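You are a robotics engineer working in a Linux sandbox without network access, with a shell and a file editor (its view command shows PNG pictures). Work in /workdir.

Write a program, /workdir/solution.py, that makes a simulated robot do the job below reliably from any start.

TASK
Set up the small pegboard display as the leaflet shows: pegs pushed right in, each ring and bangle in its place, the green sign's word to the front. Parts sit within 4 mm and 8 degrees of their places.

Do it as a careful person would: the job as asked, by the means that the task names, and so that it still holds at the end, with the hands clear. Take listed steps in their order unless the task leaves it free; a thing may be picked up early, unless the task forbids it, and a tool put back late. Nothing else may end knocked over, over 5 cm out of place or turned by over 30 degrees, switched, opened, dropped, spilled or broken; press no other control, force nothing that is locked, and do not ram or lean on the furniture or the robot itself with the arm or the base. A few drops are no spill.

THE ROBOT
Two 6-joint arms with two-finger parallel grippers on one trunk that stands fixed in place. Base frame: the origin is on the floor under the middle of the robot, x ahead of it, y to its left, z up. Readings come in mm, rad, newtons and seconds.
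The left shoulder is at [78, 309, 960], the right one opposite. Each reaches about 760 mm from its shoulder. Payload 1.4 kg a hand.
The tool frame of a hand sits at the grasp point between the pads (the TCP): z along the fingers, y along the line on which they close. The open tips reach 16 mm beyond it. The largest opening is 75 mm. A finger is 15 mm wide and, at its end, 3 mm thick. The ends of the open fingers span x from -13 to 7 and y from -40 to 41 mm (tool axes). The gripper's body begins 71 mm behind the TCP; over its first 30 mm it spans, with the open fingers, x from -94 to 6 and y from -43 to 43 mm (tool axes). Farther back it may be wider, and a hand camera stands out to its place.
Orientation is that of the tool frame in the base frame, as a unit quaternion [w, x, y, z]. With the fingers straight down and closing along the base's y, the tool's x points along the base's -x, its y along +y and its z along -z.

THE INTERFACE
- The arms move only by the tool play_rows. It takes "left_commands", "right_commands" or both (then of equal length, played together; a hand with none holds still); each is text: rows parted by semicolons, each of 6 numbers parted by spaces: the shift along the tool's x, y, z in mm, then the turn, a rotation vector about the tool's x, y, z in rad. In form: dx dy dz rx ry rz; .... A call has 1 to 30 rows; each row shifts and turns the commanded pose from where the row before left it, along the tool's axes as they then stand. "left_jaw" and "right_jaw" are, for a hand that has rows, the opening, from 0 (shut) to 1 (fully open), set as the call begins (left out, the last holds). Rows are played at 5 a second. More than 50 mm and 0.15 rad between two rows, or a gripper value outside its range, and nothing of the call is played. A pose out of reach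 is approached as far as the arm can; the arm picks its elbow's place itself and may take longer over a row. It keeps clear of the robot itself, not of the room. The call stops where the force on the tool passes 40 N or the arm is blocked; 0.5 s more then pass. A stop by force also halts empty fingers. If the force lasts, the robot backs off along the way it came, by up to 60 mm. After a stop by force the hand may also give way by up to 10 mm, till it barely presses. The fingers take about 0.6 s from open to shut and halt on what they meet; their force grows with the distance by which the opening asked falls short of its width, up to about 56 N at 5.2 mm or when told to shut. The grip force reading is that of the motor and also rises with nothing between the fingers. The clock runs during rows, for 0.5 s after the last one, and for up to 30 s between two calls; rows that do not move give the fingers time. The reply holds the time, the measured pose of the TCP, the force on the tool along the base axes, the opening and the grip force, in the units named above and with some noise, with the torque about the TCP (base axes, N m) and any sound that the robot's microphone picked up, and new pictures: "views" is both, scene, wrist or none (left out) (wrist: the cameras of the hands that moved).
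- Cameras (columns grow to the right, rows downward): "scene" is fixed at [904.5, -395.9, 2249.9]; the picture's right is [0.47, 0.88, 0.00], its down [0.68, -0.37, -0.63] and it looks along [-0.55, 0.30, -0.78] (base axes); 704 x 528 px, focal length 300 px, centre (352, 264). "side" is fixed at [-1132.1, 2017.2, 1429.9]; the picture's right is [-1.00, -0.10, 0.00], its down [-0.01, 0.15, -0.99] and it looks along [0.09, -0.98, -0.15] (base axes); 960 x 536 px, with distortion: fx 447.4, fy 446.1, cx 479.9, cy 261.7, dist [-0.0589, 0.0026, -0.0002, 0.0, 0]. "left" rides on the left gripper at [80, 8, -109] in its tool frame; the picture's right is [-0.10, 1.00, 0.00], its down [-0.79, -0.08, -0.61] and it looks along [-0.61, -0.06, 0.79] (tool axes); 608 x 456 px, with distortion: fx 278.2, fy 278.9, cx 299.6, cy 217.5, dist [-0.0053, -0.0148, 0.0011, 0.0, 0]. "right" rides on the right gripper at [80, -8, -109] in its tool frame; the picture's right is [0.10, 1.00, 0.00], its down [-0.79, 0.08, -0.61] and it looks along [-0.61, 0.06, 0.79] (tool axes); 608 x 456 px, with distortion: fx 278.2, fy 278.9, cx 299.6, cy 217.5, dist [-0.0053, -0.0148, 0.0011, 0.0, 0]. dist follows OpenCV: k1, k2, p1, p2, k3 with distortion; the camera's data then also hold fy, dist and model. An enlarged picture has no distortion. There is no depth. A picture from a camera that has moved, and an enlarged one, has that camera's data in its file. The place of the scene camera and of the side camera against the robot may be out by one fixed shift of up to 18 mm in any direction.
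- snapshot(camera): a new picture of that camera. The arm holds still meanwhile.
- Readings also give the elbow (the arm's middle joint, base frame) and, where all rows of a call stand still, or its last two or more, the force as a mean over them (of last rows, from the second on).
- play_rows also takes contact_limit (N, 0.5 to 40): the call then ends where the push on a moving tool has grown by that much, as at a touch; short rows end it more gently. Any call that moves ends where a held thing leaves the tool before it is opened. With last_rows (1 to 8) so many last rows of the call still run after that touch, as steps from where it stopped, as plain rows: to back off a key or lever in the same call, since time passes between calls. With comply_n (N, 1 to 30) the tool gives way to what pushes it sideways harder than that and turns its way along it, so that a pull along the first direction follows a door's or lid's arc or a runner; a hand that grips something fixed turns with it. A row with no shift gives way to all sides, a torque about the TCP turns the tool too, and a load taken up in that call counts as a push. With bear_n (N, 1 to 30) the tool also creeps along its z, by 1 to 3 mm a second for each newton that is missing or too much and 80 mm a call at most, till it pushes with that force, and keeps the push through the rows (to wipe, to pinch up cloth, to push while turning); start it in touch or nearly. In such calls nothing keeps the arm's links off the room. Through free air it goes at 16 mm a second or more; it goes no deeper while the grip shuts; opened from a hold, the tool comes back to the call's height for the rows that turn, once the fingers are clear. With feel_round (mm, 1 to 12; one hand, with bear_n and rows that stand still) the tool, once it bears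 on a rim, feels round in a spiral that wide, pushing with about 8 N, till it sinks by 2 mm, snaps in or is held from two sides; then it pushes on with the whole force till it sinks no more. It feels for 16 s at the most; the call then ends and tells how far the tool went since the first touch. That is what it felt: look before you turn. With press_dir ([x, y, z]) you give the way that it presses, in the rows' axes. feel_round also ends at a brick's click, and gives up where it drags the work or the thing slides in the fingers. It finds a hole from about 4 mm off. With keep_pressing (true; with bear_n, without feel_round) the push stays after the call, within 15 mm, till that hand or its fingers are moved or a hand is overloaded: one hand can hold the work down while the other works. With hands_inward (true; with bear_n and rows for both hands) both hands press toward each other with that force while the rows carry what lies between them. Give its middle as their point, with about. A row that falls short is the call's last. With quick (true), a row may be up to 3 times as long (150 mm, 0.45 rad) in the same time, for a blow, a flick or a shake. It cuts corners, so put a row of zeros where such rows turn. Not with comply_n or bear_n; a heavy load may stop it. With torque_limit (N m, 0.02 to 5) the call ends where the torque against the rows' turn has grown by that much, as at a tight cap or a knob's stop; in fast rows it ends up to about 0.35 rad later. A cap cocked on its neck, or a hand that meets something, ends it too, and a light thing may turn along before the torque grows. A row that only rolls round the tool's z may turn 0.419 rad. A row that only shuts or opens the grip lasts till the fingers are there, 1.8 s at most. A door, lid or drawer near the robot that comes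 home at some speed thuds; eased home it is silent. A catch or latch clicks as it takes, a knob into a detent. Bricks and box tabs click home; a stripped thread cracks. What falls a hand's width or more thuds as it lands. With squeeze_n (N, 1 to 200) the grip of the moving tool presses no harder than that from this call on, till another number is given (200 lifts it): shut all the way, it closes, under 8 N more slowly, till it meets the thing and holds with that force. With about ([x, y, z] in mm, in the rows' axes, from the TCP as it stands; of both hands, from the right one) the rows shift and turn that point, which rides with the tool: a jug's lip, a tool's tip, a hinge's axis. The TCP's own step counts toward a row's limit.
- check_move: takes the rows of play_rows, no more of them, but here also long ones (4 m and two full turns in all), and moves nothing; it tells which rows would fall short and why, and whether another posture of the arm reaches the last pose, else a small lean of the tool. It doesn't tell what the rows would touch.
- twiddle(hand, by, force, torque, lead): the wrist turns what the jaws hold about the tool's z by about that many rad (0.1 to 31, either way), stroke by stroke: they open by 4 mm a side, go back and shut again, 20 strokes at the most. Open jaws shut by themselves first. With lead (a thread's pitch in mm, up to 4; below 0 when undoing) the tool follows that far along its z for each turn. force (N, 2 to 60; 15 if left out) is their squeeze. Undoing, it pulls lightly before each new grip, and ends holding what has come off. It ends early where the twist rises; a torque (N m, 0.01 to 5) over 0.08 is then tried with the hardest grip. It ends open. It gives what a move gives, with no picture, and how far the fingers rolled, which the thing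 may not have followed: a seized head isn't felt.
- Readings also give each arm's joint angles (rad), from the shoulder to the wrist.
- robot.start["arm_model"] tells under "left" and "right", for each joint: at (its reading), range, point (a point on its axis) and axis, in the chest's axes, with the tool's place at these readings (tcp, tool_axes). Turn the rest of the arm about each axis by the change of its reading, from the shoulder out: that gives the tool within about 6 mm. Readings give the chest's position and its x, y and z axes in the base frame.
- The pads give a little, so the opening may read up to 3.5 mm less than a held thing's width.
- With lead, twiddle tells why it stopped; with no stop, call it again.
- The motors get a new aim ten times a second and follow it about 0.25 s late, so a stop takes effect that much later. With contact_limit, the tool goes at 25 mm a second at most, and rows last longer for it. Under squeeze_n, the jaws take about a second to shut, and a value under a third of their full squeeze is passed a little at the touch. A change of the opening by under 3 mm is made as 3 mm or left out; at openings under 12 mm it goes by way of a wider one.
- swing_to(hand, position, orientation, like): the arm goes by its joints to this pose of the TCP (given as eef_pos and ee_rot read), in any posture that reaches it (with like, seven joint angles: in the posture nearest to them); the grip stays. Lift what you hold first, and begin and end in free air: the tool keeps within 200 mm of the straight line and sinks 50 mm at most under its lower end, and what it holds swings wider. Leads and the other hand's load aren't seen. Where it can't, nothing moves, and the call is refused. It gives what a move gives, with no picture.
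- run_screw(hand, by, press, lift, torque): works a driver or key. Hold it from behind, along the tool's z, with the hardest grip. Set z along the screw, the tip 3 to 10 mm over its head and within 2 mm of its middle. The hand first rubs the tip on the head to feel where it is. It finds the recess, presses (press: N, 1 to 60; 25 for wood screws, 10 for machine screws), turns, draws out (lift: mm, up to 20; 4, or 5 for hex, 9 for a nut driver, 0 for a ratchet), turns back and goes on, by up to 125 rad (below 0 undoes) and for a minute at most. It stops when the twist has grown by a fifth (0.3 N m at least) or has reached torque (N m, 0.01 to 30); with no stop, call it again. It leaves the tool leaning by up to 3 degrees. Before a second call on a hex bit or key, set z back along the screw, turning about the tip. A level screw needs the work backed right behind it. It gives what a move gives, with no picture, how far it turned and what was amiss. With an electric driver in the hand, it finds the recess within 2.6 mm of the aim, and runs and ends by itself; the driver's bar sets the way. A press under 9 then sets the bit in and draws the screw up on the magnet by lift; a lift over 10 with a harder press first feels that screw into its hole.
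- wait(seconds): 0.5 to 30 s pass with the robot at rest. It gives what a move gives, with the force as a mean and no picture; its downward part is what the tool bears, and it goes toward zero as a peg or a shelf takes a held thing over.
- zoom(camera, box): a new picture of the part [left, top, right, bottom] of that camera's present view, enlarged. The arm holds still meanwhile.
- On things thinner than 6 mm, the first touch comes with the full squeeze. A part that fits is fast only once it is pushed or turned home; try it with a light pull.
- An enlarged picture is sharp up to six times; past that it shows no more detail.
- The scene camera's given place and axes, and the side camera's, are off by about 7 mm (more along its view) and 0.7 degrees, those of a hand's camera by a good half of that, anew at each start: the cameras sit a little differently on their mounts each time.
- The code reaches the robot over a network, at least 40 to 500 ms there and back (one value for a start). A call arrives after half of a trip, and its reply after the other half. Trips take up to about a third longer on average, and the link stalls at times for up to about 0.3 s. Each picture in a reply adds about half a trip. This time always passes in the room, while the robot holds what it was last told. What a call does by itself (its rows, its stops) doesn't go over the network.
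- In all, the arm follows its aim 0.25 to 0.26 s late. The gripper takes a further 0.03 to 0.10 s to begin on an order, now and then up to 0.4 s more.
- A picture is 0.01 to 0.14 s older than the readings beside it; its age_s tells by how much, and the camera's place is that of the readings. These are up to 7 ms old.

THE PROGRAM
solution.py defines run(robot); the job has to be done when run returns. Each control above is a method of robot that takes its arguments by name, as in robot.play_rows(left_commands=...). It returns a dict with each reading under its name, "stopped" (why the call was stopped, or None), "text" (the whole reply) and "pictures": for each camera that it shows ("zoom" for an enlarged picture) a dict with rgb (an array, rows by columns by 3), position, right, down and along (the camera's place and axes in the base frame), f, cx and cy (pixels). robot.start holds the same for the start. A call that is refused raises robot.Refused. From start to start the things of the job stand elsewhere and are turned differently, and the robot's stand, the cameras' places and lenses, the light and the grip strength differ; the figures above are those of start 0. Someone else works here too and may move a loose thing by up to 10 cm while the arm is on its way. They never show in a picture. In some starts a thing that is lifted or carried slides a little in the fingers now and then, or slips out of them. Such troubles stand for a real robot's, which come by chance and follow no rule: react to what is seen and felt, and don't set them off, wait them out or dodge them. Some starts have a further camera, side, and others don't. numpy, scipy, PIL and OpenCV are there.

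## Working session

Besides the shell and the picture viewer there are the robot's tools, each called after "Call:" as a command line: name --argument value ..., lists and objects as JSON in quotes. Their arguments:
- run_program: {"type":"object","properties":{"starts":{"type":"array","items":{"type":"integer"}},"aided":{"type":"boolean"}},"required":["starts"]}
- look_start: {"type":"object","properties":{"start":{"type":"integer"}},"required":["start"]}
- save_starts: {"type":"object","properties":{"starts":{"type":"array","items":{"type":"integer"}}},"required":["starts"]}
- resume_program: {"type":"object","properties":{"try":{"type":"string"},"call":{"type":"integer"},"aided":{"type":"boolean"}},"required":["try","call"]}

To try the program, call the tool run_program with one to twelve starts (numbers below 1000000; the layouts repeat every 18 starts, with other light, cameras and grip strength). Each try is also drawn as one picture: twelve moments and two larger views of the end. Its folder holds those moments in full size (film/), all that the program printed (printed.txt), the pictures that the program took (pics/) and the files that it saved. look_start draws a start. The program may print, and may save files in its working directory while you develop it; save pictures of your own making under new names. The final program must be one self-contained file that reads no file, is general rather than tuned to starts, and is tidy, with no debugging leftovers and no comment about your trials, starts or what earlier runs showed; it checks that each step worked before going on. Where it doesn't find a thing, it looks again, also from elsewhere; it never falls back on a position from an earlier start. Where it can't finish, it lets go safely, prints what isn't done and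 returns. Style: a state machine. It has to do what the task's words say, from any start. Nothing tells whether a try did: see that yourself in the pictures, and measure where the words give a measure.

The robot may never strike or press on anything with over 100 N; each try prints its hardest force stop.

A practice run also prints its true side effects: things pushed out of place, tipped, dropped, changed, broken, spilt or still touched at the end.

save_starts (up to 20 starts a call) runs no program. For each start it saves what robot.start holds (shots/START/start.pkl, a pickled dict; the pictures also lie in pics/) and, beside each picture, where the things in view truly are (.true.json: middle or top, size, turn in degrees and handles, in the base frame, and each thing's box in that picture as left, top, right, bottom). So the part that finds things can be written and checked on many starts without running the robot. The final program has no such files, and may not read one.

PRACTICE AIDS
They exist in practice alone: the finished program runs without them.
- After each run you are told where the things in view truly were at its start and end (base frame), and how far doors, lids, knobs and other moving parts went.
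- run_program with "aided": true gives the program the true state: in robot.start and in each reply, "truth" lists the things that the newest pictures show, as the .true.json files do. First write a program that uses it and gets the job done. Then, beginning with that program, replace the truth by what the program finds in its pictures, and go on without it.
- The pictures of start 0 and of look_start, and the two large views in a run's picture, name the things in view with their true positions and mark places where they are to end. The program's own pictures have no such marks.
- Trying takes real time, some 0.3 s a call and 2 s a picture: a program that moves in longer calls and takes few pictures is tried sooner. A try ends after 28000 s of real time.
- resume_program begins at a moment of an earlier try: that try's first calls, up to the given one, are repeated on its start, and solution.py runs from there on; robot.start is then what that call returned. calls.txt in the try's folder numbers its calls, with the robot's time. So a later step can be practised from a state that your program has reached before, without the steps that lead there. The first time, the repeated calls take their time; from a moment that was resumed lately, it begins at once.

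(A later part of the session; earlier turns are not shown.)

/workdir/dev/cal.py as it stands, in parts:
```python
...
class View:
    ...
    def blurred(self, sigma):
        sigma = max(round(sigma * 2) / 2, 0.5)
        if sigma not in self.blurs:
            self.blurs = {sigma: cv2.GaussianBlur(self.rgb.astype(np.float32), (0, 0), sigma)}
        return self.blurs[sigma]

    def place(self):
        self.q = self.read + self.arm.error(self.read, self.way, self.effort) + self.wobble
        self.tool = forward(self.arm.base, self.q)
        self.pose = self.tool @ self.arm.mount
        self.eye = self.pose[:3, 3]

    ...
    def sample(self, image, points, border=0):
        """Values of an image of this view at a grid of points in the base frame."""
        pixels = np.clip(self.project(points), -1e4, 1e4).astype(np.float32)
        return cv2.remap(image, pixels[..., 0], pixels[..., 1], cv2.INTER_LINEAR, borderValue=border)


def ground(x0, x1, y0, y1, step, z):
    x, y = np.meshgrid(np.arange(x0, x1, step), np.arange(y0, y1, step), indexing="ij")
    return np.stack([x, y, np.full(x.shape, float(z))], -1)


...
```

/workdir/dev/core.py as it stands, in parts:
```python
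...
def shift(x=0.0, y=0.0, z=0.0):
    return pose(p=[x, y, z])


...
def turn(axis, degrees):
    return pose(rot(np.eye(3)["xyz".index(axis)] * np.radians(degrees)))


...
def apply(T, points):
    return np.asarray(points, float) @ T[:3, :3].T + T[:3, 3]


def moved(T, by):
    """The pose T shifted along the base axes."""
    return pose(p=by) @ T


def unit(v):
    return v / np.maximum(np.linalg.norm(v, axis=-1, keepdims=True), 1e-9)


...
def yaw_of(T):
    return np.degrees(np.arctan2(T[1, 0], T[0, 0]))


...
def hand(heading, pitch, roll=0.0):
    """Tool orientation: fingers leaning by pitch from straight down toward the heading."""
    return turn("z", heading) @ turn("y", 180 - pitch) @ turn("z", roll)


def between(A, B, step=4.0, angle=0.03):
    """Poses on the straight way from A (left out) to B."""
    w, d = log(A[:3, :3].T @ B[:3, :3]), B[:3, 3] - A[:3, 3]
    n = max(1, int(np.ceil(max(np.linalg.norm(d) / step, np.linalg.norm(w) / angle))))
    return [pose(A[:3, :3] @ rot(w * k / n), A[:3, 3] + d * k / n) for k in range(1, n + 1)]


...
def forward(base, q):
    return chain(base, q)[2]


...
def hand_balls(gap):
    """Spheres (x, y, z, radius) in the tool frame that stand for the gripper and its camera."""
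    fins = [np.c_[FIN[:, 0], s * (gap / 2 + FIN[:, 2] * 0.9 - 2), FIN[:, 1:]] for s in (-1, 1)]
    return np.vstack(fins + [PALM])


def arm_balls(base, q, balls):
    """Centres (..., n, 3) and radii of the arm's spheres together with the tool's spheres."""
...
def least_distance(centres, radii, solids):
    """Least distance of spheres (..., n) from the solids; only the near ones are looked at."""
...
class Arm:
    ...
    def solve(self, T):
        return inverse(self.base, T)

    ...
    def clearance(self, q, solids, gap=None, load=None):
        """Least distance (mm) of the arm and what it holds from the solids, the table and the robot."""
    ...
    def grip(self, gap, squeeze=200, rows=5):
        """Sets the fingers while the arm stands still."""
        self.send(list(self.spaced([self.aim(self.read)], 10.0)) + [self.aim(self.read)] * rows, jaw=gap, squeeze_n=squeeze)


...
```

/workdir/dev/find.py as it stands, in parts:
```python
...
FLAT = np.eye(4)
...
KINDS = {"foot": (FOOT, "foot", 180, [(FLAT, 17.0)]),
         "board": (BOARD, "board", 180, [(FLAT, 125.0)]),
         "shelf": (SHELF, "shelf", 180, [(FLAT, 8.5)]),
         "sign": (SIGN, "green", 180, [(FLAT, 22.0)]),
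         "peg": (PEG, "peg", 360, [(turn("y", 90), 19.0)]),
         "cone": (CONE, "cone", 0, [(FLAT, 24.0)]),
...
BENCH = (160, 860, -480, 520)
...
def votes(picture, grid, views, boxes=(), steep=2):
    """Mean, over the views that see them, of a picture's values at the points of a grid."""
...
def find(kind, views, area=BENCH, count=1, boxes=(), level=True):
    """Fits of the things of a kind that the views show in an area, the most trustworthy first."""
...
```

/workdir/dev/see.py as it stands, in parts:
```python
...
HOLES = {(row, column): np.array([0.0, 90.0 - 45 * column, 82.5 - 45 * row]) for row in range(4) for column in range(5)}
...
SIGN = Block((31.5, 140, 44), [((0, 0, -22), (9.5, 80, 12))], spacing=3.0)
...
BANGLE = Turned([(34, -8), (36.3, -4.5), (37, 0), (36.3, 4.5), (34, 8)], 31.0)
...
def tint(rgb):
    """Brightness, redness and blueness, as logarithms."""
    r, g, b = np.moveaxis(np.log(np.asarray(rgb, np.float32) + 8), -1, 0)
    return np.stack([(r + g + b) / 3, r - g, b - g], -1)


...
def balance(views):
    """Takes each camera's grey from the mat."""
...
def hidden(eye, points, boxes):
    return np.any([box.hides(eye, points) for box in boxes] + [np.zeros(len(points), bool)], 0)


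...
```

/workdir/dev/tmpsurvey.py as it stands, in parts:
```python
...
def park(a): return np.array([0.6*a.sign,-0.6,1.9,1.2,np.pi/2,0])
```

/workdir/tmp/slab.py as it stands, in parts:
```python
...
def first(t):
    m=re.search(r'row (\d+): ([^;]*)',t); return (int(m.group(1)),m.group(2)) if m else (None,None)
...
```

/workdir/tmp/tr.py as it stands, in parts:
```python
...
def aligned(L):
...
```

```bash
cd /workdir/dev; cat >> find.py <<'EOF'


def lettering(T, side, views, boxes):
    """Contrast of the print on one face of the sign; an unseen face gets a value between blank and printed."""
    y, z = np.meshgrid(np.arange(-58.0, 59), np.arange(-9.0, 13))
    face = apply(T, np.stack([0 * y + side * SIGN.half[0], y, z], -1))
    total, weights = 0.027 * 0.005, 0.005
    for view in views:
        back = view.eye - face.mean((0, 1))
        detail = side * (back @ T[:3, 0]) / (back @ back) * view.f[0]
        seen = (view.sample(view.open, face) > 250) & ~hidden(view.eye, face.reshape(-1, 3), boxes).reshape(y.shape)
        if detail > 0.1 and seen.mean() > 0.6:
            light = tint(view.sample(view.rgb, face))[..., 0]
            marks = cv2.GaussianBlur(light - cv2.blur(light, (15, 1)), (0, 0), 1.3)
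            total, weights = total + detail ** 2 * marks[seen].std(), weights + detail ** 2
    return total / weights


def matted(view):
    tints = tint(view.blurred(1.0)) - view.arm.grey
    return np.float32((np.hypot(tints[..., 1], tints[..., 2]) < 0.075) & (tints[..., 0] < 0.22))
EOF
cat > plan.py <<'EOF'
from find import *
#BEGIN


# ---------------------------------------------------------------- the things on the bench

SEAT = shift(8.25, 0, 106.5)
PEG_HOLES = [(3, 0), (3, 2), (2, 4), (0, 0), (0, 2), (0, 4)]
BANGLE_HOLES = {"orange": (0, 0), "teal": (0, 2), "pink": (0, 4), "purple": (2, 4)}
LYING = turn("y", 90)
SHELF_PLACE = shift(-35.5, 45, -44)
RECESSES = [shift(0, y, 29.5) for y in (36, -36)]
RING_PLACE = shift(z=5.5)
SIGN_PLACE = shift(z=127.5)


def peg_place(hole):
    return pose(p=HOLES[hole]) @ shift(x=-30.5) @ LYING


def bangle_place(colour):
    return pose(p=HOLES[BANGLE_HOLES[colour]]) @ shift(-35.5, 0, -24) @ LYING


class Thing:
    """A part of the kit. It rides on its carrier, which is an arm or another thing, or lies on the bench."""

    def __init__(self, kind, T):
        self.kind, self.carrier, self.local = kind, None, T
        self.shape, self.colour = KINDS[kind][:2]
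        self.family = "bangle" if self.shape is BANGLE else kind
        self.grip = None

    @property
    def pose(self):
        return self.local if self.carrier is None else self.carrier.pose @ self.local

    @property
    def holder(self):
        return self.carrier if isinstance(self.carrier, Arm) else None

    def put(self, T, carrier=None):
        self.carrier, self.local = carrier, T if carrier is None else inv(carrier.pose) @ T

    def solids(self, T=None):
        T = self.pose if T is None else T
        slices = {"peg": [(0, 7.2, 39), (-35, 9, 4)], "cone": [(-16, 14, 8), (1, 11.4, 9), (17, 6, 7)]}
        if self.kind in slices:
            return [Can(T @ shift(z=z), (r, r, h)) for z, r, h in slices[self.kind]]
        return [(Can if isinstance(self.shape, Turned) else Box)(T, self.shape.half)]

    def balls(self, T=None):
        T = self.pose if T is None else T
        return Box(T, self.shape.half).balls(max(self.shape.half.min(), self.shape.half.max() / 7, 9.0))

    def likes(self):
        """Turns that leave the thing as it is."""
        if isinstance(self.shape, Turned):
            return np.array([turn("z", a) for a in range(0, 360, 15)])
        return np.array([FLAT, turn("z", 180)] if self.kind in ("board", "shelf") else [FLAT])


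class Clutter:
    """Unknown things beside the mat: a flat-topped mound, steep-sided or sloping, over a mask of the bench."""
    ORIGIN = np.array([100.0, -700.0])
    GRID = ground(100, 1100, -700, 700, 4.0, TABLE)

    def __init__(self, mask, height, slope):
        inside, outside = (cv2.distanceTransform(np.uint8(m), cv2.DIST_L2, 5) * 4 for m in (mask, ~mask))
        self.away, self.top, self.slope = np.minimum(outside, 1e3) - inside, TABLE + height, np.radians(slope)
        self.low, self.high = np.array([0, -2e3, 0]), np.array([2e3, 2e3, self.top])

    def distance(self, points):
        cell = np.clip(((points[..., :2] - self.ORIGIN) / 4).round().astype(int), 0, np.array(self.away.shape) - 1)
        side = self.away[cell[..., 0], cell[..., 1]] * np.sin(self.slope) + (points[..., 2] - TABLE) * np.cos(self.slope)
        return np.maximum(side, points[..., 2] - self.top)


class Bench:
    """What is known of the work place."""

    def __init__(self, things, views):
        self.things = things
        self.foot, self.board, self.shelf, self.sign = (self.all(k)[0] for k in ("foot", "board", "shelf", "sign"))
        B = self.board.pose
        self.rack = Box(moved(turn("z", yaw_of(B)), [*apply(B, [0, 0, -100])[:2], TABLE + 20]), (44, 63, 21))
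        self.cradle = self.cradle_under([peg.pose for peg in self.all("peg")])
        mat = votes(matted, Clutter.GRID, views, self.screens()) > 0.3
        for solid in self.solids(clutter=False):
            mat |= solid.distance(Clutter.GRID + 8 * UP) < (22 if solid.half.max() > 60 else 12)
        rest = cv2.morphologyEx(np.uint8(~mat), cv2.MORPH_OPEN, np.ones((4, 4), np.uint8)) > 0
        behind = Clutter.GRID[..., 0] > self.foot.pose[0, 3] + 70
        self.clutter = [Clutter(rest, 28, 90), Clutter(rest & behind, 230, 65)]

    @staticmethod
    def cradle_under(pegs):
        axis = unit(np.median([T[:3, 2] for T in pegs], 0) * [1, 1, 0])
        frame = turn("z", np.degrees(np.arctan2(axis[1], axis[0])))
        places = apply(inv(frame), [T[:3, 3] for T in pegs])
        middle = [np.median(places[:, 0]) - 4, (places[:, 1].min() + places[:, 1].max()) / 2, TABLE + 8]
        return Box(frame @ pose(p=middle), (22, max(np.ptp(places[:, 1]) / 2 + 24, 115), 8))

    def all(self, family):
        return [t for t in self.things if t.family == family]

    def riders(self, thing):
        """The thing with all that rides on it."""
        return [thing] + [r for t in self.things if t.carrier is thing for r in self.riders(t)]

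    def solids(self, *without, clutter=True):
        """All obstacles but for some things, their riders and what the hands hold."""
        skip = [r for t in list(without) + [t for t in self.things if t.holder] for r in self.riders(t)]
        found = [s for t in self.things if t not in skip for s in t.solids()]
        return found + [self.rack, self.cradle] + (self.clutter if clutter else [])

    def screens(self, *without):
        """The boxes that may hide something from a camera."""
        large = (self.foot, self.board, self.shelf, self.sign)
        return [Box(t.pose, t.shape.half - 1) for t in large if t not in without]


# ---------------------------------------------------------------- ways to hold the things

FINGER = np.array([(6, -71), (6, 16), (-7, 16), (-21, -10), (-40, -34), (-63, -52)], float)


def section(pitch, depth):
    """Of a leaning finger: the height over the TCP and the extent of its cut at a depth above its lowest point."""
    x, _, z = apply(hand(0, pitch), np.insert(FINGER, 1, 0, axis=1)).T
    low = int(np.argmin(z))
    back = np.interp(z[low] + depth, z[low::-1], x[low::-1])
    front = np.interp(z[low] + depth, z[low:], x[low:])
    return z[low] + depth, max(back, x[low] - 16), front


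class Grip:
    """A pose of the tool in a thing's frame, the opening to come with, the width to expect, and a cost."""

    def __init__(self, T, opening, width, cost=0.0, picks=True, places=True):
        self.pose, self.opening, self.width, self.cost = T, opening, width, cost
        self.picks, self.places = picks, places


def pinch(point, heading, pitch, depth):
    """The tool pose whose pads are centred on a point and reach by the depth below it."""
    height, back, front = section(pitch, depth)
    return pose(p=point) @ turn("z", heading) @ shift(-(back + front) / 2, 0, -height) @ hand(0, pitch)


def slot_depth(pitch):
    """How deep a leaning finger goes into the foot's slot."""
    return max(d for d in np.arange(3, 14, 0.25) if np.ptp(section(pitch, d)[1:]) < 18)


GRIPS = {
    "foot": [Grip(pinch((8.25, y, 17), h, p, slot_depth(p)), 75, 75, abs(y) / 200 + abs(p - 30) / 60)
             for y in (0, -40, 40, -80, 80) for h in (0, 180) for p in (15, 30, 45, 52)]
    + [Grip(pinch((x, y, 11), h, p, 9), width + 12, width, abs(y) / 200 + abs(p - 30) / 60)
       for x, width in ((-31.8, 61.4), (40.1, 44.8)) for y in (0, -50, 50, -95, 95) for h in (-90, 90) for p in (15, 30, 45)],
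    "board": [Grip(shift(0, y, 103.5) @ hand(-90, p), 50, 18, (y / 35) ** 2 + abs(p - 45) / 40)
              for y in (0, 12, 24, 36) for p in (30, 40, 48, 55)],
    "sign": [Grip(pinch((0, y * np.sign(h), 10), h, p, 12), 48, 31.5, abs(y) / 60 + abs(p - 35) / 50)
             for y in (0, -22, -44) for h in (-90, 90) for p in (0, 20, 35, 45, 52)],
    "shelf": [Grip(pinch((0, y, 1), -90, p, 6.5), 64, 50, abs(y) / 100 + abs(p - 20) / 60, places=False)
              for y in (0, -45, 45) for p in (-15, 0, 20, 40)]
    + [Grip(shift(-8, 0, 0) @ hand(h, 90, r) @ shift(z=-8), 34, 17, abs(h) / 50, picks=False)
       for h in (0, -20, 20, -40, 40) for r in (-90, 90)],
    "peg": [Grip(inv(LYING) @ pinch((31.5, 0, 0), 0, p, 7), 22, 9.8, abs(p) / 25, places=False)
            for p in (-20, -10, 0, 10, 20, 30, 40)]
    + [Grip(shift(z=-34.5) @ turn("y", a) @ shift(z=-8), 30, 18, abs(a) / 30, picks=False) for a in (0, 20, -20, 40, -40)],
    "cone": [Grip(pinch((0, 0, 17), 0, p, 4.5), 24, 12, abs(p - 30) / 100) for p in (0, 15, 30, 45, 50, 55, 62, 70, 76, 80, 84)],
    "ring": [Grip(pinch((0, 0, 0), 0, p, 3.2), 36, 22.7, abs(p) / 40) for p in (-12, 0, 15, 30, 40, 45)],
    "bangle": [Grip(pinch((0, y, 0), 0, p, 5), 22, 6, abs(p) / 40) for y in (-34, 34) for p in (-15, 0, 15, 30, 42)],
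}
HOVER = np.array([24.0, 58.0])


class Station:
    """Where a thing lies or is to go: its poses, and the shifts by which it leaves them, the nearest first.

    The empty hand comes and goes from above, or along its fingers where the station is a side one."""

    def __init__(self, poses, way, side=False, costs=0.0):
        self.poses, self.way, self.side = np.reshape(poses, (-1, 4, 4)), np.array(way, float), side
        self.costs = costs + np.zeros(len(self.poses))

    def backed(self, tool, distance):
        """Tool poses drawn back from the thing."""
        out = np.array(tool)
        out[..., :3, 3] += distance * (-out[..., :3, 2] if self.side else UP)
        return out


def station_at(thing, T, way, side=False):
    """A station at any of the thing's like poses."""
    poses = T @ thing.likes()
    if thing.family == "bangle" and side:
        poses = np.vstack([poses, poses @ turn("x", 180)])
    return Station(poses, way, side)


def lying(thing, T=None):
    """The station from which a thing is picked up."""
    T = thing.pose if T is None else T
    if thing.kind == "peg":
        return Station(moved(turn("z", np.degrees(np.arctan2(T[1, 2], T[0, 2]))) @ LYING, T[:3, 3]), [20 * UP, 55 * UP])
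    if T[2, 3] > TABLE + 60 and thing.kind != "board":
        return station_at(thing, T, [7 * UP, 7 * UP - 45 * unit(T[:3, 3] * [1, 1, 0])], True)
    return station_at(thing, T, [20 * UP, 60 * UP])


def rate(arm, grips, station, solids):
    """Cost of each grip (rows) at each pose of a station (columns); infinite where it cannot be used."""
    tools = station.poses[None] @ np.array([g.pose for g in grips])[:, None]
    costs = np.full(tools.shape[:2], np.inf)
    index = np.argwhere(arm.room(arm.solve(tools)) > 0.03)
    if not len(index):
        return costs
    tools = tools[tuple(index.T)]
    stops = [tools] + [station.backed(tools, d) for d in HOVER] + [pose(p=d) @ tools for d in station.way]
    q = arm.solve(np.array(stops))
    room = arm.room(q).min(0)
    good = (room > 0.02) & (np.abs(q - q[0]).max((0, 2)) < 0.75)
    for opening in {g.opening for g in grips}:
        chosen = good & (np.array([g.opening for g in grips])[index[:, 0]] == opening)
        if chosen.any():
            free = arm.clearance(q[:, chosen], solids, opening, np.zeros((0, 4)))
            tight = 2.5 / np.maximum(free[0] + 1.5, 0.1) + 4 / np.maximum(free[1:].min(0) + 1.5, 0.1)
            cost = 0.08 / room[chosen] + tight + 0.15 * np.abs(q[0, chosen, 5])
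            costs[tuple(index[chosen].T)] = np.where(free.min(0) > 0.5, cost, np.inf)
    return costs + station.costs + np.array([g.cost for g in grips])[:, None]


# ---------------------------------------------------------------- from hand to hand

def ball_gap(a, r, b, s):
    """Least distance between two sets of spheres (..., n, 3)."""
    square = (a ** 2).sum(-1)[..., None] + (b ** 2).sum(-1)[..., None, :] - 2 * a @ np.swapaxes(b, -1, -2)
    return (np.sqrt(np.maximum(square, 0)) - r[:, None] - s).min((-1, -2))


def easy_postures(arm):
    """Joint angles with much room that have the tool over the middle of the bench."""
    q = np.random.default_rng(0).uniform(LOW + 0.25, HIGH - 0.25, (600000, 6)) * [0.6, 1, 1, 1, 1, 1]
    p = forward(arm.base, q)[:, :3, 3]
    return q[np.all((p > [250, -170, 860]) & (p < [480, 170, 1080]), 1) & (arm.room(q) > 0.2)]


def meeting(giver, first, second, thing, solids):
    """The best way for the other hand to take a thing by the second grip: cost, the giver's posture, the grip's pose."""
    taker, best = giver.other, (np.inf, None, None)
    mine, theirs = hand_balls(first.opening), hand_balls(second.opening)
    postures = giver.postures
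    tools = forward(giver.base, postures)
    for like in thing.likes()[::2 if thing.kind == "peg" else 1]:
        rel = inv(first.pose) @ like @ second.pose
        near = [shift(z=d) @ rel for d in HOVER] + [rel @ shift(z=-d) for d in (0, *HOVER)]
        apart = min(ball_gap(mine[:, :3], mine[:, 3], apply(T, theirs[:, :3]), theirs[:, 3]) for T in near)
        if apart < 3:
            continue
        stops = np.array([tools @ rel, tools @ rel @ shift(z=-HOVER[1])])
        q = taker.solve(stops)
        room = np.minimum(taker.room(q).min(0), giver.room(giver.solve(tools @ shift(z=-HOVER[1]))))
        cost = 0.15 / np.maximum(room, 1e-3) + 8 / apart + (tools[:, 2, 3] - 860) / 300 + np.abs(tools[:, 0, 3] - 380) / 300
        order = np.argsort(cost)[:150]
        order = order[(room[order] > 0.1) & (cost[order] < best[0])]
        if not len(order):
            continue
        load = thing.balls(inv(first.pose))
        free = np.minimum(giver.clearance(postures[order], solids, first.opening, load),
                          taker.clearance(q[:, order], solids, second.opening, load[:0]).min(0))
        a, r = arm_balls(giver.base, postures[order], mine)
        b, s = arm_balls(taker.base, q[0, order], theirs)
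        free = np.minimum(free, np.minimum(ball_gap(a[:, :10], r[:10], b, s), ball_gap(a, r, b[:, :10], s[:10])) - 15)
        if np.any(free > 22):
            k = order[np.argmax(free > 22)]
            best = (cost[k], postures[k], like @ second.pose)
    return best


# ---------------------------------------------------------------- planning a transfer

class Transfer:
    """Ways to bring a thing to a station: directly, from hand to hand, or by setting it down in between."""

    def __init__(self, bench, arms, thing, goal, solids=None, later=None):
        self.bench, self.arms, self.thing, self.goal = bench, arms, thing, goal
        self.solids = bench.solids(thing) if solids is None else solids
        self.later = self.solids if later is None else later
        self.grips = [g for g in GRIPS[thing.family] if g.picks]
        self.known = {}

    def placing(self, arm, grips):
        return np.where([[g.places] for g in grips], rate(arm, grips, self.goal, self.later), np.inf)

    def handing(self, arm, grip):
        """The best handover to a grip that places the thing: cost, the giver's posture, the taker's grip."""
        seconds = [g for g in GRIPS[self.thing.family] if not g.picks]
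        if arm not in self.known:
            self.known[arm] = self.placing(arm.other, seconds).min(1) if seconds else []
        costs, best = self.known[arm], (np.inf, None, None)
        for k in np.argsort(costs):
            if costs[k] + 1.5 < best[0]:
                cost, posture, T = meeting(arm, grip, seconds[k], self.thing, self.later)
                if cost + costs[k] < best[0]:
                    best = (cost + costs[k], posture, Grip(T, seconds[k].opening, seconds[k].width))
        return best

    def onward(self, arm, grips, spent):
        """Cost of finishing from each grip without setting the thing down; hopeless ones are left out."""
        costs = self.placing(arm, grips).min(1)
        for k in np.argsort(spent):
            if np.isinf(costs[k]) and spent[k] + 3 < np.min(spent + costs):
                costs[k] = self.handing(arm, grips[k])[0] + 1
        return costs

    def rests(self, keep_out=(), solids=None):
        """A station of free places to set the thing down, each with the cost of going on from there."""
        thing, bench = self.thing, self.bench
        if thing.kind == "cone" and bench.shelf.carrier is bench.board and not len(keep_out):
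            spots = [bench.shelf.pose @ shift(x, 0, 32.5) for x in (-9, -4)]
        else:
            spots = free_spots(thing, self.solids + list(keep_out), bench.foot.pose)
        if not spots:
            return None
        stations = [lying(thing, T) for T in spots]
        station = Station([s.poses for s in stations], stations[0].way, stations[0].side)
        costs = np.full(len(spots), np.inf)
        for arm in self.arms:
            picks = rate(arm, self.grips, station, self.later).reshape(len(self.grips), len(spots), -1).min(2)
            costs = np.minimum(costs, (picks + self.onward(arm, self.grips, picks.min(1))[:, None]).min(0))
        station.costs += np.repeat(costs, len(stations[0].poses))
        return station

    def pick(self, station=None):
        """The best first grip: cost, arm, grip and the thing's like pose; by way of a station if one is given."""
        start, best = lying(self.thing), (np.inf, None, None, None)
        for arm in self.arms:
            picks = rate(arm, self.grips, start, self.solids)
            spent = picks.min(1)
            if np.isinf(spent.min()):
                continue
            costs = spent + (self.onward(arm, self.grips, spent) if station is None
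                             else rate(arm, self.grips, station, self.solids).min(1))
            k = int(np.argmin(costs))
            if costs[k] < best[0]:
                best = (costs[k], arm, self.grips[k], start.poses[picks[k].argmin()])
        return best


def free_spots(thing, solids, foot):
    """Poses on the free mat, spread over the part of the bench that the arms reach."""
    way, height = KINDS[thing.kind][3][0]
    height = 9.0 if thing.kind == "peg" else height
    yaws = {"sign": (90, 65, 115, 0, 180), "shelf": (90, 45, 135, 0), "peg": (0,)}.get(thing.kind, (0,))
    grid = ground(230, 720, -460, 480, 14.0, TABLE + height).reshape(-1, 3)
    spots = []
    for yaw in yaws:
        balls = thing.balls(turn("z", yaw) @ way)
        free = least_distance(grid[:, None] + balls[:, :3], balls[:, 3], solids)
        ahead = Box(foot @ shift(x=-160), (110, 130, 100)).distance(grid) < 0
        cost = np.where(free > 9, 40 / np.maximum(free, 1) + ahead + np.linalg.norm(grid - thing.pose[:3, 3], axis=1) / 500, np.inf)
        for _ in range(40 // len(yaws)):
            k = int(np.argmin(cost))
            if np.isinf(cost[k]):
                break
            spots.append(moved(turn("z", yaw) @ way, grid[k]))
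            cost[np.linalg.norm(grid - grid[k], axis=1) < 40] = np.inf
    return spots


def destination(thing, T, board):
    """The station of a thing's place T in a display whose board has the given pose."""
    front, up = -board[:3, 0], board[:3, 2]
    if thing.kind == "board":
        return Station(T, [35 * up, 65 * up])
    if thing.kind == "sign":
        return Station(T, [15 * up, 35 * up], True)
    if thing.kind == "ring":
        return station_at(thing, T, [26 * UP, 45 * UP])
    way = {"peg": [22 * front, 50 * front], "shelf": [16 * up, 16 * up + 70 * front],
           "cone": [9 * up, 9 * up + 60 * front], "bangle": [15 * up, 15 * up + 65 * front]}[thing.family]
    return station_at(thing, T, way, True)
EOF
cd ../tmp; cat > mk.py <<'EOF'
"offline: survey -> detected world, pickled"
from tr import *
from find import *
for L in map(int,sys.argv[1:]):
    A,V,tt,P,M=aligned(L); balance(V); out=[]; bx=[]
    for k,n in(('foot',1),('board',1),('shelf',1),('sign',1),('peg',6),('cone',2),('ring',2),('orange',1),('teal',1),('pink',1),('purple',1)):
        for f in find(k,V,BENCH,n,bx)[:n]:
            T=f.pose
            if k=='sign' and lettering(T,1,V,bx)>lettering(T,-1,V,bx): T=T@turn('z',180)
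            out.append((k,T))
            if k in('foot','board'): bx.append(Box(T,KINDS[k][0].half))
    pickle.dump(out,open('w%d.pkl'%L,'wb')); print(L,len(out),round(yaw_of(out[3][1])),flush=True)
EOF
export OMP_NUM_THREADS=1 OPENBLAS_NUM_THREADS=1; (python mk.py 0 1 2 3 4 5 6 7 8 > c1.txt 2>&1 &) ; python mk.py 9 10 11 12 13 14 15 16 17 > c2.txt 2>&1; sleep 15; cat c1.txt c2.txt | tr '\n' ';'
```

```text
0 18 102;1 18 96;2 18 78;3 18 90;4 18 95;5 18 90;6 18 92;7 18 89;8 18 84;9 18 75;10 18 89;11 18 99;12 18 89;13 18 88;14 18 87;15 18 99;16 18 73;17 18 89;
```

```bash
cd /workdir/tmp; cat > ow.py <<'EOF'
"offline world"
from tr import *
from plan import *
def world(L):
    A,V,tt,P,M=aligned(L); balance(V)
    b=Bench([Thing(k,T) for k,T in pickle.load(open('/workdir/tmp/w%d.pkl'%L,'rb'))],V)
    for a in A.values(): a.postures=easy_postures(a); a.read=park(a); a.way=np.zeros(6)
    return b,[A['left'],A['right']],V
EOF
cat > us.py <<'EOF'
from ow import *
b,A,V=world(11); print(len(A[0].postures))
th={t.family:t for t in b.things}
def c(thing,T,B,solids,arms=A):
    g=[g for g in GRIPS[thing.family] if g.places]; st=destination(thing,T,B)
    return min(rate(a,g,st,solids).min() for a in arms)
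for yaw in(-10,0,15,30):
  for y in(-100,0,120):
    print('yaw',yaw,'y',y)
    for x in(400,440,480,520,560,600,640):
        F=moved(turn('z',yaw),[x,y,757]); B=F@SEAT; S=[Box(F,FOOT.half)]
        r=[c(th['board'],B,B,S,A[:1])]; S.append(Box(B,BOARD.half)); r.append(c(th['sign'],B@SIGN_PLACE,B,S,A[:1]))
        pp=[]
        for h in PEG_HOLES: pp.append(c(th['peg'],B@peg_place(h),B,S)); S=S+th['peg'].solids(B@peg_place(h))
        r.append(max(pp)); r.append(c(th['shelf'],B@SHELF_PLACE,B,S)); S=S+th['shelf'].solids(B@SHELF_PLACE)
        for R in RECESSES: r.append(c(th['cone'],B@SHELF_PLACE@R,B,S)); S=S+th['cone'].solids(B@SHELF_PLACE@R)
        for k in BANGLE_HOLES: r.append(c(th['bangle'],B@bangle_place(k),B,S)); S=S+th['bangle'].solids(B@bangle_place(k))
        print('  ',x,' '.join('%4.1f'%v for v in r),end=' |' if x not in (480,640) else '\n')
EOF
time python us.py
```

```text
12086
yaw -10 y -100
   400  0.7  1.0  inf  inf  1.5  1.7  1.4  1.1  1.7  inf |   440  1.8  inf  inf  inf  1.3  1.2  1.2  0.8  0.9  2.9 |   480  inf  inf  1.4  inf  1.2  1.2  1.1  0.8  0.8  1.9
   520  inf  inf  1.3  inf  1.2  1.2  1.0  0.8  0.8  1.4 |   560  inf  inf  1.3  2.0  1.1  1.2  0.9  0.8  0.8  1.5 |   600  inf  inf  1.0  1.4  1.1  1.1  0.8  0.7  0.8  1.5 |   640  inf  inf  0.9  1.2  1.1  1.1  0.8  0.7  0.8  1.4
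yaw -10 y 0
   400  0.7  1.1  inf  inf  1.7  2.2  1.7  1.7  1.8  inf |   440  0.9  2.3  inf  inf  1.3  1.3  1.4  1.4  0.9  inf |   480  inf  inf  1.4  inf  1.2  1.2  1.4  1.3  0.8  1.9
   520  inf  inf  1.4  1.7  1.2  1.2  1.1  1.1  0.8  1.3 |   560  inf  inf  1.3  1.3  1.1  1.2  1.0  1.0  0.8  1.3 |   600  inf  inf  1.0  1.2  1.1  1.2  0.9  0.9  0.8  1.3 |   640  inf  inf  0.9  1.1  1.1  1.1  0.8  0.8  0.7  1.3
yaw -10 y 120
   400  1.7  inf  inf  inf  2.4  inf  2.0  1.6  1.7  inf |   440  inf  inf  inf  inf  1.3  1.3  1.7  1.3  1.4  2.6 |   480  inf  inf  1.5  inf  1.3  1.3  1.6  1.3  1.2  1.8
   520  inf  inf  1.4  1.7  1.2  1.2  1.3  1.3  1.1  1.3 |   560  inf  inf  1.3  1.2  1.2  1.2  1.2  1.1  1.1  1.3 |   600  inf  inf  1.3  1.3  1.3  1.2  1.0  0.9  1.0  1.3 |   640  inf  inf  1.4  1.2  1.2  1.1  1.1  0.8  0.9  1.3
yaw 0 y -100
   400  0.5  0.8  inf  inf  1.4  2.5  1.7  1.6  1.4  inf |   440  0.7  1.0  inf  inf  1.3  1.2  1.0  1.1  1.1  2.0 |   480  1.9  inf  1.5  inf  1.2  1.2  0.9  0.9  0.9  1.6
   520  inf  inf  1.4  1.4  1.2  1.2  0.9  0.8  0.9  1.5 |   560  inf  inf  1.4  1.2  1.2  1.1  0.8  0.8  0.8  1.4 |   600  inf  inf  1.2  1.1  1.2  1.1  0.8  0.8  0.8  1.4 |   640  inf  inf  0.9  1.1  1.2  1.1  0.8  0.8  0.8  1.6
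yaw 0 y 0
   400  0.6  0.8  inf  inf  1.6  7.3  1.8  1.9  1.6  inf |   440  0.6  0.9  inf  inf  1.3  1.3  1.3  1.0  1.1  2.0 |   480  0.8  1.1  1.5  inf  1.3  1.2  1.1  0.9  0.9  1.9
   520  inf  inf  1.4  inf  1.2  1.2  0.9  0.9  0.8  1.5 |   560  inf  inf  1.4  1.8  1.2  1.2  0.8  0.8  0.8  1.4 |   600  inf  inf  1.3  1.4  1.2  1.2  0.8  0.8  0.8  1.4 |   640  inf  inf  1.0  1.2  1.1  1.2  0.8  0.8  0.8  1.6
yaw 0 y 120
   400  0.7  1.4  inf  inf  2.1  4.0  1.9  1.5  1.8  inf |   440  0.8  2.5  inf  inf  1.2  1.2  1.5  1.2  1.2  2.0 |   480  1.2  inf  1.5  inf  1.2  1.2  1.1  1.0  1.0  1.6
   520  inf  inf  1.3  2.3  1.1  1.2  0.9  0.9  0.9  1.4 |   560  inf  inf  1.0  1.2  1.1  1.2  0.9  0.9  0.9  1.3 |   600  inf  inf  0.9  1.2  1.1  1.2  0.8  0.8  0.8  1.3 |   640  inf  inf  0.8  1.1  1.2  1.1  0.8  0.8  0.8  1.3
yaw 15 y -100
   400  0.4  0.7  inf  inf  1.5  inf  1.8  1.7  1.6  2.3 |   440  0.5  0.8  inf  inf  1.4  1.3  1.4  1.6  1.5  2.0 |   480  0.7  0.9  1.7  inf  1.3  1.3  1.2  1.5  1.4  1.7
   520  1.3  1.8  1.4  2.3  1.2  1.2  1.1  1.4  1.3  1.7 |   560  inf  inf  1.3  1.4  1.2  1.2  1.0  1.2  1.2  1.6 |   600  inf  inf  1.0  1.2  1.2  1.1  0.9  1.0  1.1  1.6 |   640  inf  inf  1.0  1.2  1.1  1.1  0.8  0.9  1.1  1.9
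yaw 15 y 0
   400  0.5  0.6  inf  inf  2.1  2.0  1.9  1.7  1.6  2.4 |   440  0.5  0.6  inf  inf  1.4  1.3  1.3  1.6  1.4  2.1 |   480  0.5  0.7  1.7  inf  1.3  1.2  1.1  1.5  1.3  1.7
   520  0.7  0.9  1.4  1.6  1.3  1.2  1.0  1.1  1.3  1.6 |   560  1.5  2.4  1.3  1.4  1.2  1.2  0.9  1.0  1.0  1.6 |   600  inf  inf  1.3  1.2  1.2  1.1  0.9  0.9  0.9  1.5 |   640  inf  inf  1.1  1.1  1.2  1.1  0.8  0.8  0.9  1.5
yaw 15 y 120
   400  0.5  0.7  inf  inf  2.4  1.4  2.1  1.8  1.4  2.2 |   440  0.6  0.8  inf  inf  1.2  1.2  0.9  1.0  1.3  1.8 |   480  0.6  0.9  1.6  inf  1.2  1.2  0.8  0.9  1.2  1.8
   520  0.6  1.0  1.4  inf  1.2  1.2  0.8  0.9  1.0  1.6 |   560  1.0  2.6  1.3  1.2  1.1  1.2  0.7  0.9  0.9  1.5 |   600  inf  inf  1.3  1.2  1.1  1.2  0.8  0.8  0.8  1.4 |   640  inf  inf  1.0  1.1  1.1  1.1  0.8  0.8  0.8  1.4
yaw 30 y -100
   400  0.4  0.6  inf  inf  inf  4.5  1.7  2.0  1.4  2.1 |   440  0.4  0.6  inf  inf  1.4  1.5  1.7  1.7  1.2  2.1 |   480  0.5  0.8  2.0  inf  1.3  1.4  1.2  1.6  1.1  2.0
   520  0.7  1.1  1.7  1.9  1.3  1.3  1.2  1.4  1.1  1.9 |   560  1.4  1.7  1.6  1.5  1.2  1.3  1.2  1.4  1.1  1.6 |   600  inf  inf  1.5  1.3  1.2  1.3  1.2  1.3  1.1  1.4 |   640  inf  inf  1.4  1.3  1.2  1.3  1.2  1.2  1.0  1.3
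yaw 30 y 0
   400  0.4  0.5  inf  inf  2.1  2.1  1.7  1.7  1.7  1.9 |   440  0.4  0.5  inf  inf  1.8  1.4  1.5  1.5  1.3  1.7 |   480  0.4  0.6  1.7  inf  1.3  1.3  1.1  1.5  1.2  1.7
   520  0.5  0.7  1.5  2.7  1.3  1.3  1.1  1.4  1.2  1.7 |   560  0.7  0.9  1.4  1.7  1.3  1.3  1.1  1.4  1.1  1.7 |   600  1.4  1.8  1.4  1.4  1.2  1.2  1.1  1.3  1.1  1.5 |   640  inf  inf  1.4  1.2  1.2  1.2  1.1  1.2  1.0  1.3
yaw 30 y 120
   400  0.5  0.5  inf  inf  1.6  1.5  1.5  1.4  1.3  1.9 |   440  0.5  0.6  3.1  inf  1.3  1.2  0.9  1.4  1.3  1.7 |   480  0.5  0.6  1.5  inf  1.2  1.2  0.9  1.4  1.2  1.7
   520  0.5  0.7  1.3  inf  1.2  1.2  0.9  1.3  1.2  1.7 |   560  0.6  0.8  1.3  2.1  1.2  1.2  0.8  1.1  1.1  1.7 |   600  0.8  1.4  1.3  1.5  1.1  1.1  0.8  0.9  1.0  1.5 |   640  inf  inf  1.1  1.3  1.1  1.1  0.8  0.9  0.9  1.3
real	0m34.085s
user	0m32.990s
sys	0m1.252s
```

```bash
cd /workdir/tmp; cat > dg.py <<'EOF'
from ow import *
def why(arm,grips,st,solids,top=4):
    tools=(st.poses[None]@np.array([g.pose for g in grips])[:,None]); sh=tools.shape[:2]; tools=tools.reshape(-1,4,4)
    stops=np.array([tools]+[st.backed(tools,d) for d in HOVER]+[pose(p=d)@tools for d in st.way]); q=arm.solve(stops); room=arm.room(q); out=[]
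    for i in np.argsort(-room.min(0))[:60]:
        g=grips[i//sh[1]]; fr=arm.clearance(q[:,i],solids,g.opening,np.zeros((0,4))); f0=arm.clearance(q[:,i],[],g.opening,np.zeros((0,4)))
        out.append((min(room[:,i].min()*100,fr.min()),i//sh[1],i%sh[1],room[:,i],fr.round(),f0.round(),q[0,i]))
    out.sort(key=lambda o:-o[0])
    for o in out[:top]: print('  ',arm.name,'g%d p%d'%o[1:3],'room',o[3],'free',o[4],'robot',o[5],'q',o[6])
if __name__=='__main__':
    b,A,V=world(11); th={t.family:t for t in b.things}
    def c(k,T,B,S,arms=A):
        print(k,T[:3,3])
        for a in arms: why(a,[g for g in GRIPS[k] if g.places],destination(th[k],T,B),S,2)
    F=shift(440,0,757); B=F@SEAT; S=[Box(F,FOOT.half),Box(B,BOARD.half)]
    for h in((3,0),(3,2),(2,4),(0,2)): c('peg',B@peg_place(h),B,S)
    c('shelf',B@SHELF_PLACE,B,S)
    F=shift(540,0,757); B=F@SEAT
    c('board',B,B,[],A[:1]); c('sign',B@SIGN_PLACE,B,[],A[:1])
EOF
python dg.py
```

```text
peg [417.75  90.   811.  ]
   left g1 p1 room [0.51 0.47 0.41 0.47 0.42] free [ 4. 12. -6.  4.  4.] robot [ 4. 12. -6.  4.  4.] q [-0.95  0.53  2.55 -0.89  0.64 -0.23]
   left g1 p2 room [0.42 0.37 0.3  0.37 0.31] free [ 9. 16. -7.  9.  9.] robot [ 9. 16. -7.  9.  9.] q [-1.    0.59  2.45 -0.79  0.52 -0.06]
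   right g4 p12 room [-0.03  0.02  0.11  0.04  0.13] free [28. 28. 12. 14. -2.] robot [28. 28. 12. 14. -2.] q [ 1.19  0.82  1.79  0.15  2.36 -2.08]
   right g4 p13 room [0.01 0.05 0.12 0.07 0.15] free [24. 26. 12. 13. -4.] robot [26. 26. 12. 13. -4.] q [ 1.17  0.77  1.97 -0.19  2.28 -2.04]
peg [417.75   0.   811.  ]
   left g4 p10 room [0.   0.03 0.08 0.05 0.12] free [20. 23. 22. 11. -4.] robot [29. 23. 22. 11. -4.] q [-1.04  0.67  2.46 -0.86  1.08  2.11]
   left g1 p1 room [0.43 0.39 0.34 0.39 0.34] free [ 4. 12. -8.  4.  4.] robot [ 4. 12. -8.  4.  4.] q [-1.1   0.65  2.18 -0.5   0.53 -0.4 ]
   right g4 p13 room [-0.1  -0.05  0.03 -0.03  0.06] free [24. 25. 12. 12. -5.] robot [24. 25. 12. 12. -5.] q [ 1.07  0.6   2.37 -0.49  2.22 -2.15]
   right g4 p14 room [-0.02  0.01  0.07  0.03  0.11] free [ 18.  20.  11.   6. -10.] robot [ 18.  20.  11.   6. -10.] q [ 1.04  0.64  2.48 -0.83  2.11 -2.07]
peg [417.75 -90.   856.  ]
   left g4 p9 room [0.19 0.21 0.25 0.23 0.28] free [30. 30. 30. 30. 23.] robot [30. 30. 30. 30. 23.] q [-1.15  0.66  2.21 -0.74  1.07  1.92]
   left g4 p8 room [0.3  0.32 0.34 0.33 0.36] free [30. 30. 28. 22. 11.] robot [30. 30. 28. 22. 11.] q [-1.13  0.74  2.28 -1.07  1.13  1.81]
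   right g3 p1 room [0.51 0.48 0.46 0.45 0.39] free [28. 20. 29.  8. -7.] robot [28. 20. 29.  8. -7.] q [ 0.68  0.04  2.55 -0.26  1.95  0.67]
   right g3 p2 room [0.36 0.32 0.27 0.3  0.22] free [27. 18. 25.  7. -7.] robot [27. 18. 25.  7. -7.] q [ 0.58  0.03  2.69 -0.53  1.74  0.76]
peg [417.75   0.   946.  ]
   left g3 p23 room [0.99 0.96 0.93 0.95 0.9 ] free [30. 30. 30. 30. 30.] robot [30. 30. 30. 30. 30.] q [-0.89  0.12  2.04  0.21  1.09 -0.79]
   left g3 p0 room [0.82 0.8  0.77 0.79 0.76] free [30. 30. 30. 30. 30.] robot [30. 30. 30. 30. 30.] q [-0.96  0.24  1.84  0.46  0.92 -0.72]
   right g3 p1 room [0.92 0.9  0.86 0.88 0.83] free [30. 30. 30. 30. 30.] robot [30. 30. 30. 30. 30.] q [0.89 0.09 2.05 0.25 2.1  0.83]
   right g3 p0 room [0.76 0.74 0.71 0.74 0.7 ] free [30. 30. 30. 30. 30.] robot [30. 30. 30. 30. 30.] q [0.95 0.23 1.84 0.51 2.25 0.77]
shelf [412.75  45.   819.5 ]
   left g5 p0 room [ 0.06  0.   -0.08  0.06 -0.08] free [ 13.   4.  -5.  22. -16.] robot [ 22.   4.  -5.  22. -16.] q [-1.09  1.16  1.96 -1.45  0.16  1.49]
   left g4 p0 room [-0.26 -0.23 -0.34 -0.23 -0.38] free [-12. -30. -32. -12. -48.] robot [-12. -30. -32. -12. -48.] q [-1.05  1.13  2.32 -1.81  0.2  -1.64]
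   right g3 p0 room [-0.09 -0.19 -0.47 -0.09 -0.39] free [-19. -20. -51. -18. -53.] robot [-19. -20. -51. -18. -53.] q [ 1.16  1.08  2.03 -1.22  3.11  1.88]
   right g0 p0 room [ 0.   -0.02 -0.03  0.03 -0.  ] free [-15. -35. -63. -14. -53.] robot [-15. -35. -63. -14. -53.] q [ 1.17  1.18  1.88 -1.45  2.77 -1.54]
board [548.25   0.   863.5 ]
   left g12 p0 room [-0.21 -0.21 -0.21 -0.21 -0.21] free [30. 30. 30. 30. 30.] robot [30. 30. 30. 30. 30.] q [-0.44  1.13  0.24  1.56  2.05  1.1 ]
   left g8 p0 room [-0.21 -0.21 -0.21 -0.21 -0.21] free [30. 30. 30. 30. 30.] robot [30. 30. 30. 30. 30.] q [-0.46  1.13  0.24  1.55  2.05  1.08]
sign [548.25   0.   991.  ]
   left g22 p0 room [-0.21 -0.21 -0.21 -0.21 -0.21] free [30. 30. 30. 30. 30.] robot [30. 30. 30. 30. 30.] q [-0.39  1.07  0.24  1.61  2.14  1.13]
   left g12 p0 room [-0.21 -0.21 -0.21 -0.21 -0.21] free [30. 30. 30. 30. 30.] robot [30. 30. 30. 30. 30.] q [-0.43  1.07  0.24  1.58  2.13  1.09]
```

```bash
cd /workdir/dev; python - <<'EOF'
s=open('plan.py').read()
a=s.index('HOVER = np.array'); b=s.index('def rate(')
s=s[:a]+'''ABOVE = [(0, 0, 24), (0, 0, 58)]
BACK = [(30, 0, 0), (48, 0, 22)]


class Station:
    """Where a thing lies or is to go: its poses, and the shifts by which it leaves them, the nearest first.

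    The empty hand leaves by the hovers: each goes back along the fingers, toward the robot, and up."""

    def __init__(self, poses, way, hovers=ABOVE):
        self.poses, self.way, self.hovers = np.reshape(poses, (-1, 4, 4)), np.array(way, float), hovers
        self.costs = np.zeros(len(self.poses))

    def backed(self, tool):
        """Tool poses drawn back from the thing."""
        poses = np.array([tool] * len(self.hovers))
        for T, (back, near, up) in zip(poses, self.hovers):
            T[..., :3, 3] += [-near, 0, up] - back * T[..., :3, 2]
        return poses


def lying(thing, T=None):
    """The station from which a thing is picked up."""
    T = thing.pose if T is None else T
    if thing.kind == "peg":
        return Station(moved(turn("z", np.degrees(np.arctan2(T[1, 2], T[0, 2]))) @ LYING, T[:3, 3]), [20 * UP, 55 * UP])
    if thing.kind == "board":
        return Station(T @ thing.likes(), [42 * UP, 52 * UP], [(0, 0, 34), (0, 10, 50)])
    if thing.kind == "cone" and T[2, 3] > TABLE + 60:
        return Station(T @ thing.likes(), [7 * UP, 7 * UP - 45 * unit(T[:3, 3] * [1, 1, 0])], BACK)
    return Station(T @ thing.likes(), [20 * UP, 60 * UP])


def destination(thing, T, board):
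    """The station of a thing's place T in a display whose board has the given pose."""
    front, up = -board[:3, 0], board[:3, 2]
    if thing.kind == "board":
        return Station(T, [38 * up, 50 * up + 25 * front], [(0, 0, 32), (10, 20, 42)])
    if thing.kind == "sign":
        return Station(T, [18 * up, 26 * up + 20 * front], [(0, 0, 20), (10, 6, 30)])
    poses = T @ thing.likes()
    if thing.kind == "ring":
        return Station(poses, [26 * UP, 45 * UP], [(0, 0, 24), (0, 0, 45)])
    if thing.family == "bangle":
        poses = np.vstack([poses, poses @ turn("x", 180)])
    way = {"peg": [(22, 0), (36, 14)], "shelf": [(0, 14), (14, 45)], "cone": [(0, 9), (45, 14)],
           "bangle": [(0, 15), (52, 15)]}[thing.family]
    return Station(poses, [a * front + b * up for a, b in way], BACK)


'''+s[b:]
s=s[:s.rindex('\n\ndef destination(')]
s=s.replace("stops = [tools] + [station.backed(tools, d) for d in HOVER] + [pose(p=d) @ tools for d in station.way]","stops = [tools, *station.backed(tools)] + [pose(p=d) @ tools for d in station.way]")
s=s.replace("near = [shift(z=d) @ rel for d in HOVER] + [rel @ shift(z=-d) for d in (0, *HOVER)]","near = [shift(z=d) @ rel for d in (25, 55)] + [rel @ shift(z=-d) for d in (0, 25, 55)]").replace("-HOVER[1]","-55")
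s=s.replace("stations[0].way, stations[0].side)","stations[0].way, stations[0].hovers)")
s=s.replace("for y in (0, 12, 24, 36) for p in (30, 40, 48, 55)],","for y, p in [(y, p) for y in (0, 12, 24, 36) for p in (30, 40, 48, 55)] + [(24, 62), (36, 62), (46, 69)]],")
s=s.replace('''for h in (0, -20, 20, -40, 40) for r in (-90, 90)],''','''for h in (0, -15, 15, -30, 30, -45, 45) for r in (-90, 90)]
    + [Grip(shift(-4, 63, 0) @ hand(h, 90, r) @ shift(z=-10), 34, 17, 1.0, picks=False)
       for h in (-75, -55, -35) for r in (-90, 90)],''')
open('plan.py','w').write(s)
EOF
cd ../tmp; sed -i 's/stops=np.array(\[tools\]+\[st.backed(tools,d) for d in HOVER\]/stops=np.array([tools,*st.backed(tools)]/' dg.py
python - <<'EOF'
s=open('us.py').read()
s=s.replace("for yaw in(-10,0,15,30):","for yaw in(0,12,24):").replace("(400,440,480,520,560,600,640)","(430,460,490,520,550,580,610)").replace("y in(-100,0,120)","y in(-60,80)")
s=s.replace("print('  ',x,' '.join('%4.1f'%v for v in r),end=' |' if x not in (480,640) else '\\n')","print(x,' '.join('%3.1f'%v for v in r[:4]+[max(r[4:])]),end=' | ' if x!=610 else '\\n')")
open('us.py','w').write(s)
EOF
time python us.py
```

```text
12086
yaw 0 y -60
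430 0.5 0.8 5.8 inf 2.0 | 460 0.6 0.9 1.5 inf 2.0 | 490 0.8 1.9 1.4 4.9 1.5 | 520 1.5 inf 1.4 2.0 1.5 | 550 3.0 inf 1.3 1.5 1.5 | 580 inf inf 1.3 1.3 1.5 | 610 inf inf 1.1 1.2 1.4
yaw 0 y 80
430 0.6 1.0 4.1 inf 1.9 | 460 0.7 1.1 1.4 inf 1.7 | 490 0.8 1.3 1.4 inf 1.5 | 520 1.0 inf 1.3 1.2 1.4 | 550 inf inf 0.9 1.1 1.4 | 580 inf inf 0.9 1.1 1.3 | 610 inf inf 0.8 1.1 1.3
yaw 12 y -60
430 0.5 0.7 2.6 inf 2.1 | 460 0.5 0.7 1.9 inf 1.7 | 490 0.6 0.9 1.4 1.7 1.6 | 520 0.8 1.4 1.3 1.4 1.6 | 550 1.4 inf 1.1 1.2 1.6 | 580 2.1 inf 1.0 1.2 1.5 | 610 3.0 inf 0.9 1.1 1.5
yaw 12 y 80
430 0.5 0.7 inf inf 1.8 | 460 0.5 0.8 2.3 inf 1.8 | 490 0.6 0.8 1.4 inf 1.7 | 520 0.6 0.9 1.4 1.8 1.5 | 550 0.8 1.5 1.3 1.3 1.5 | 580 1.5 inf 1.3 1.2 1.4 | 610 3.0 inf 1.1 1.2 1.4
yaw 24 y -60
430 0.4 0.5 3.3 inf 1.7 | 460 0.4 0.6 1.9 inf 1.7 | 490 0.5 0.7 1.5 2.5 1.7 | 520 0.6 0.8 1.5 1.3 1.7 | 550 0.7 1.3 1.4 1.2 1.7 | 580 1.3 2.0 1.4 1.1 1.7 | 610 1.5 inf 1.3 1.1 1.6
yaw 24 y 80
430 0.5 0.5 3.1 inf 1.9 | 460 0.5 0.6 2.0 inf 1.7 | 490 0.5 0.6 1.3 inf 1.7 | 520 0.5 0.7 1.3 4.6 1.7 | 550 0.5 0.8 1.3 1.9 1.6 | 580 0.7 1.0 1.3 1.4 1.6 | 610 1.2 3.0 1.2 1.2 1.5
real	0m22.813s
user	0m21.522s
sys	0m1.460s
```

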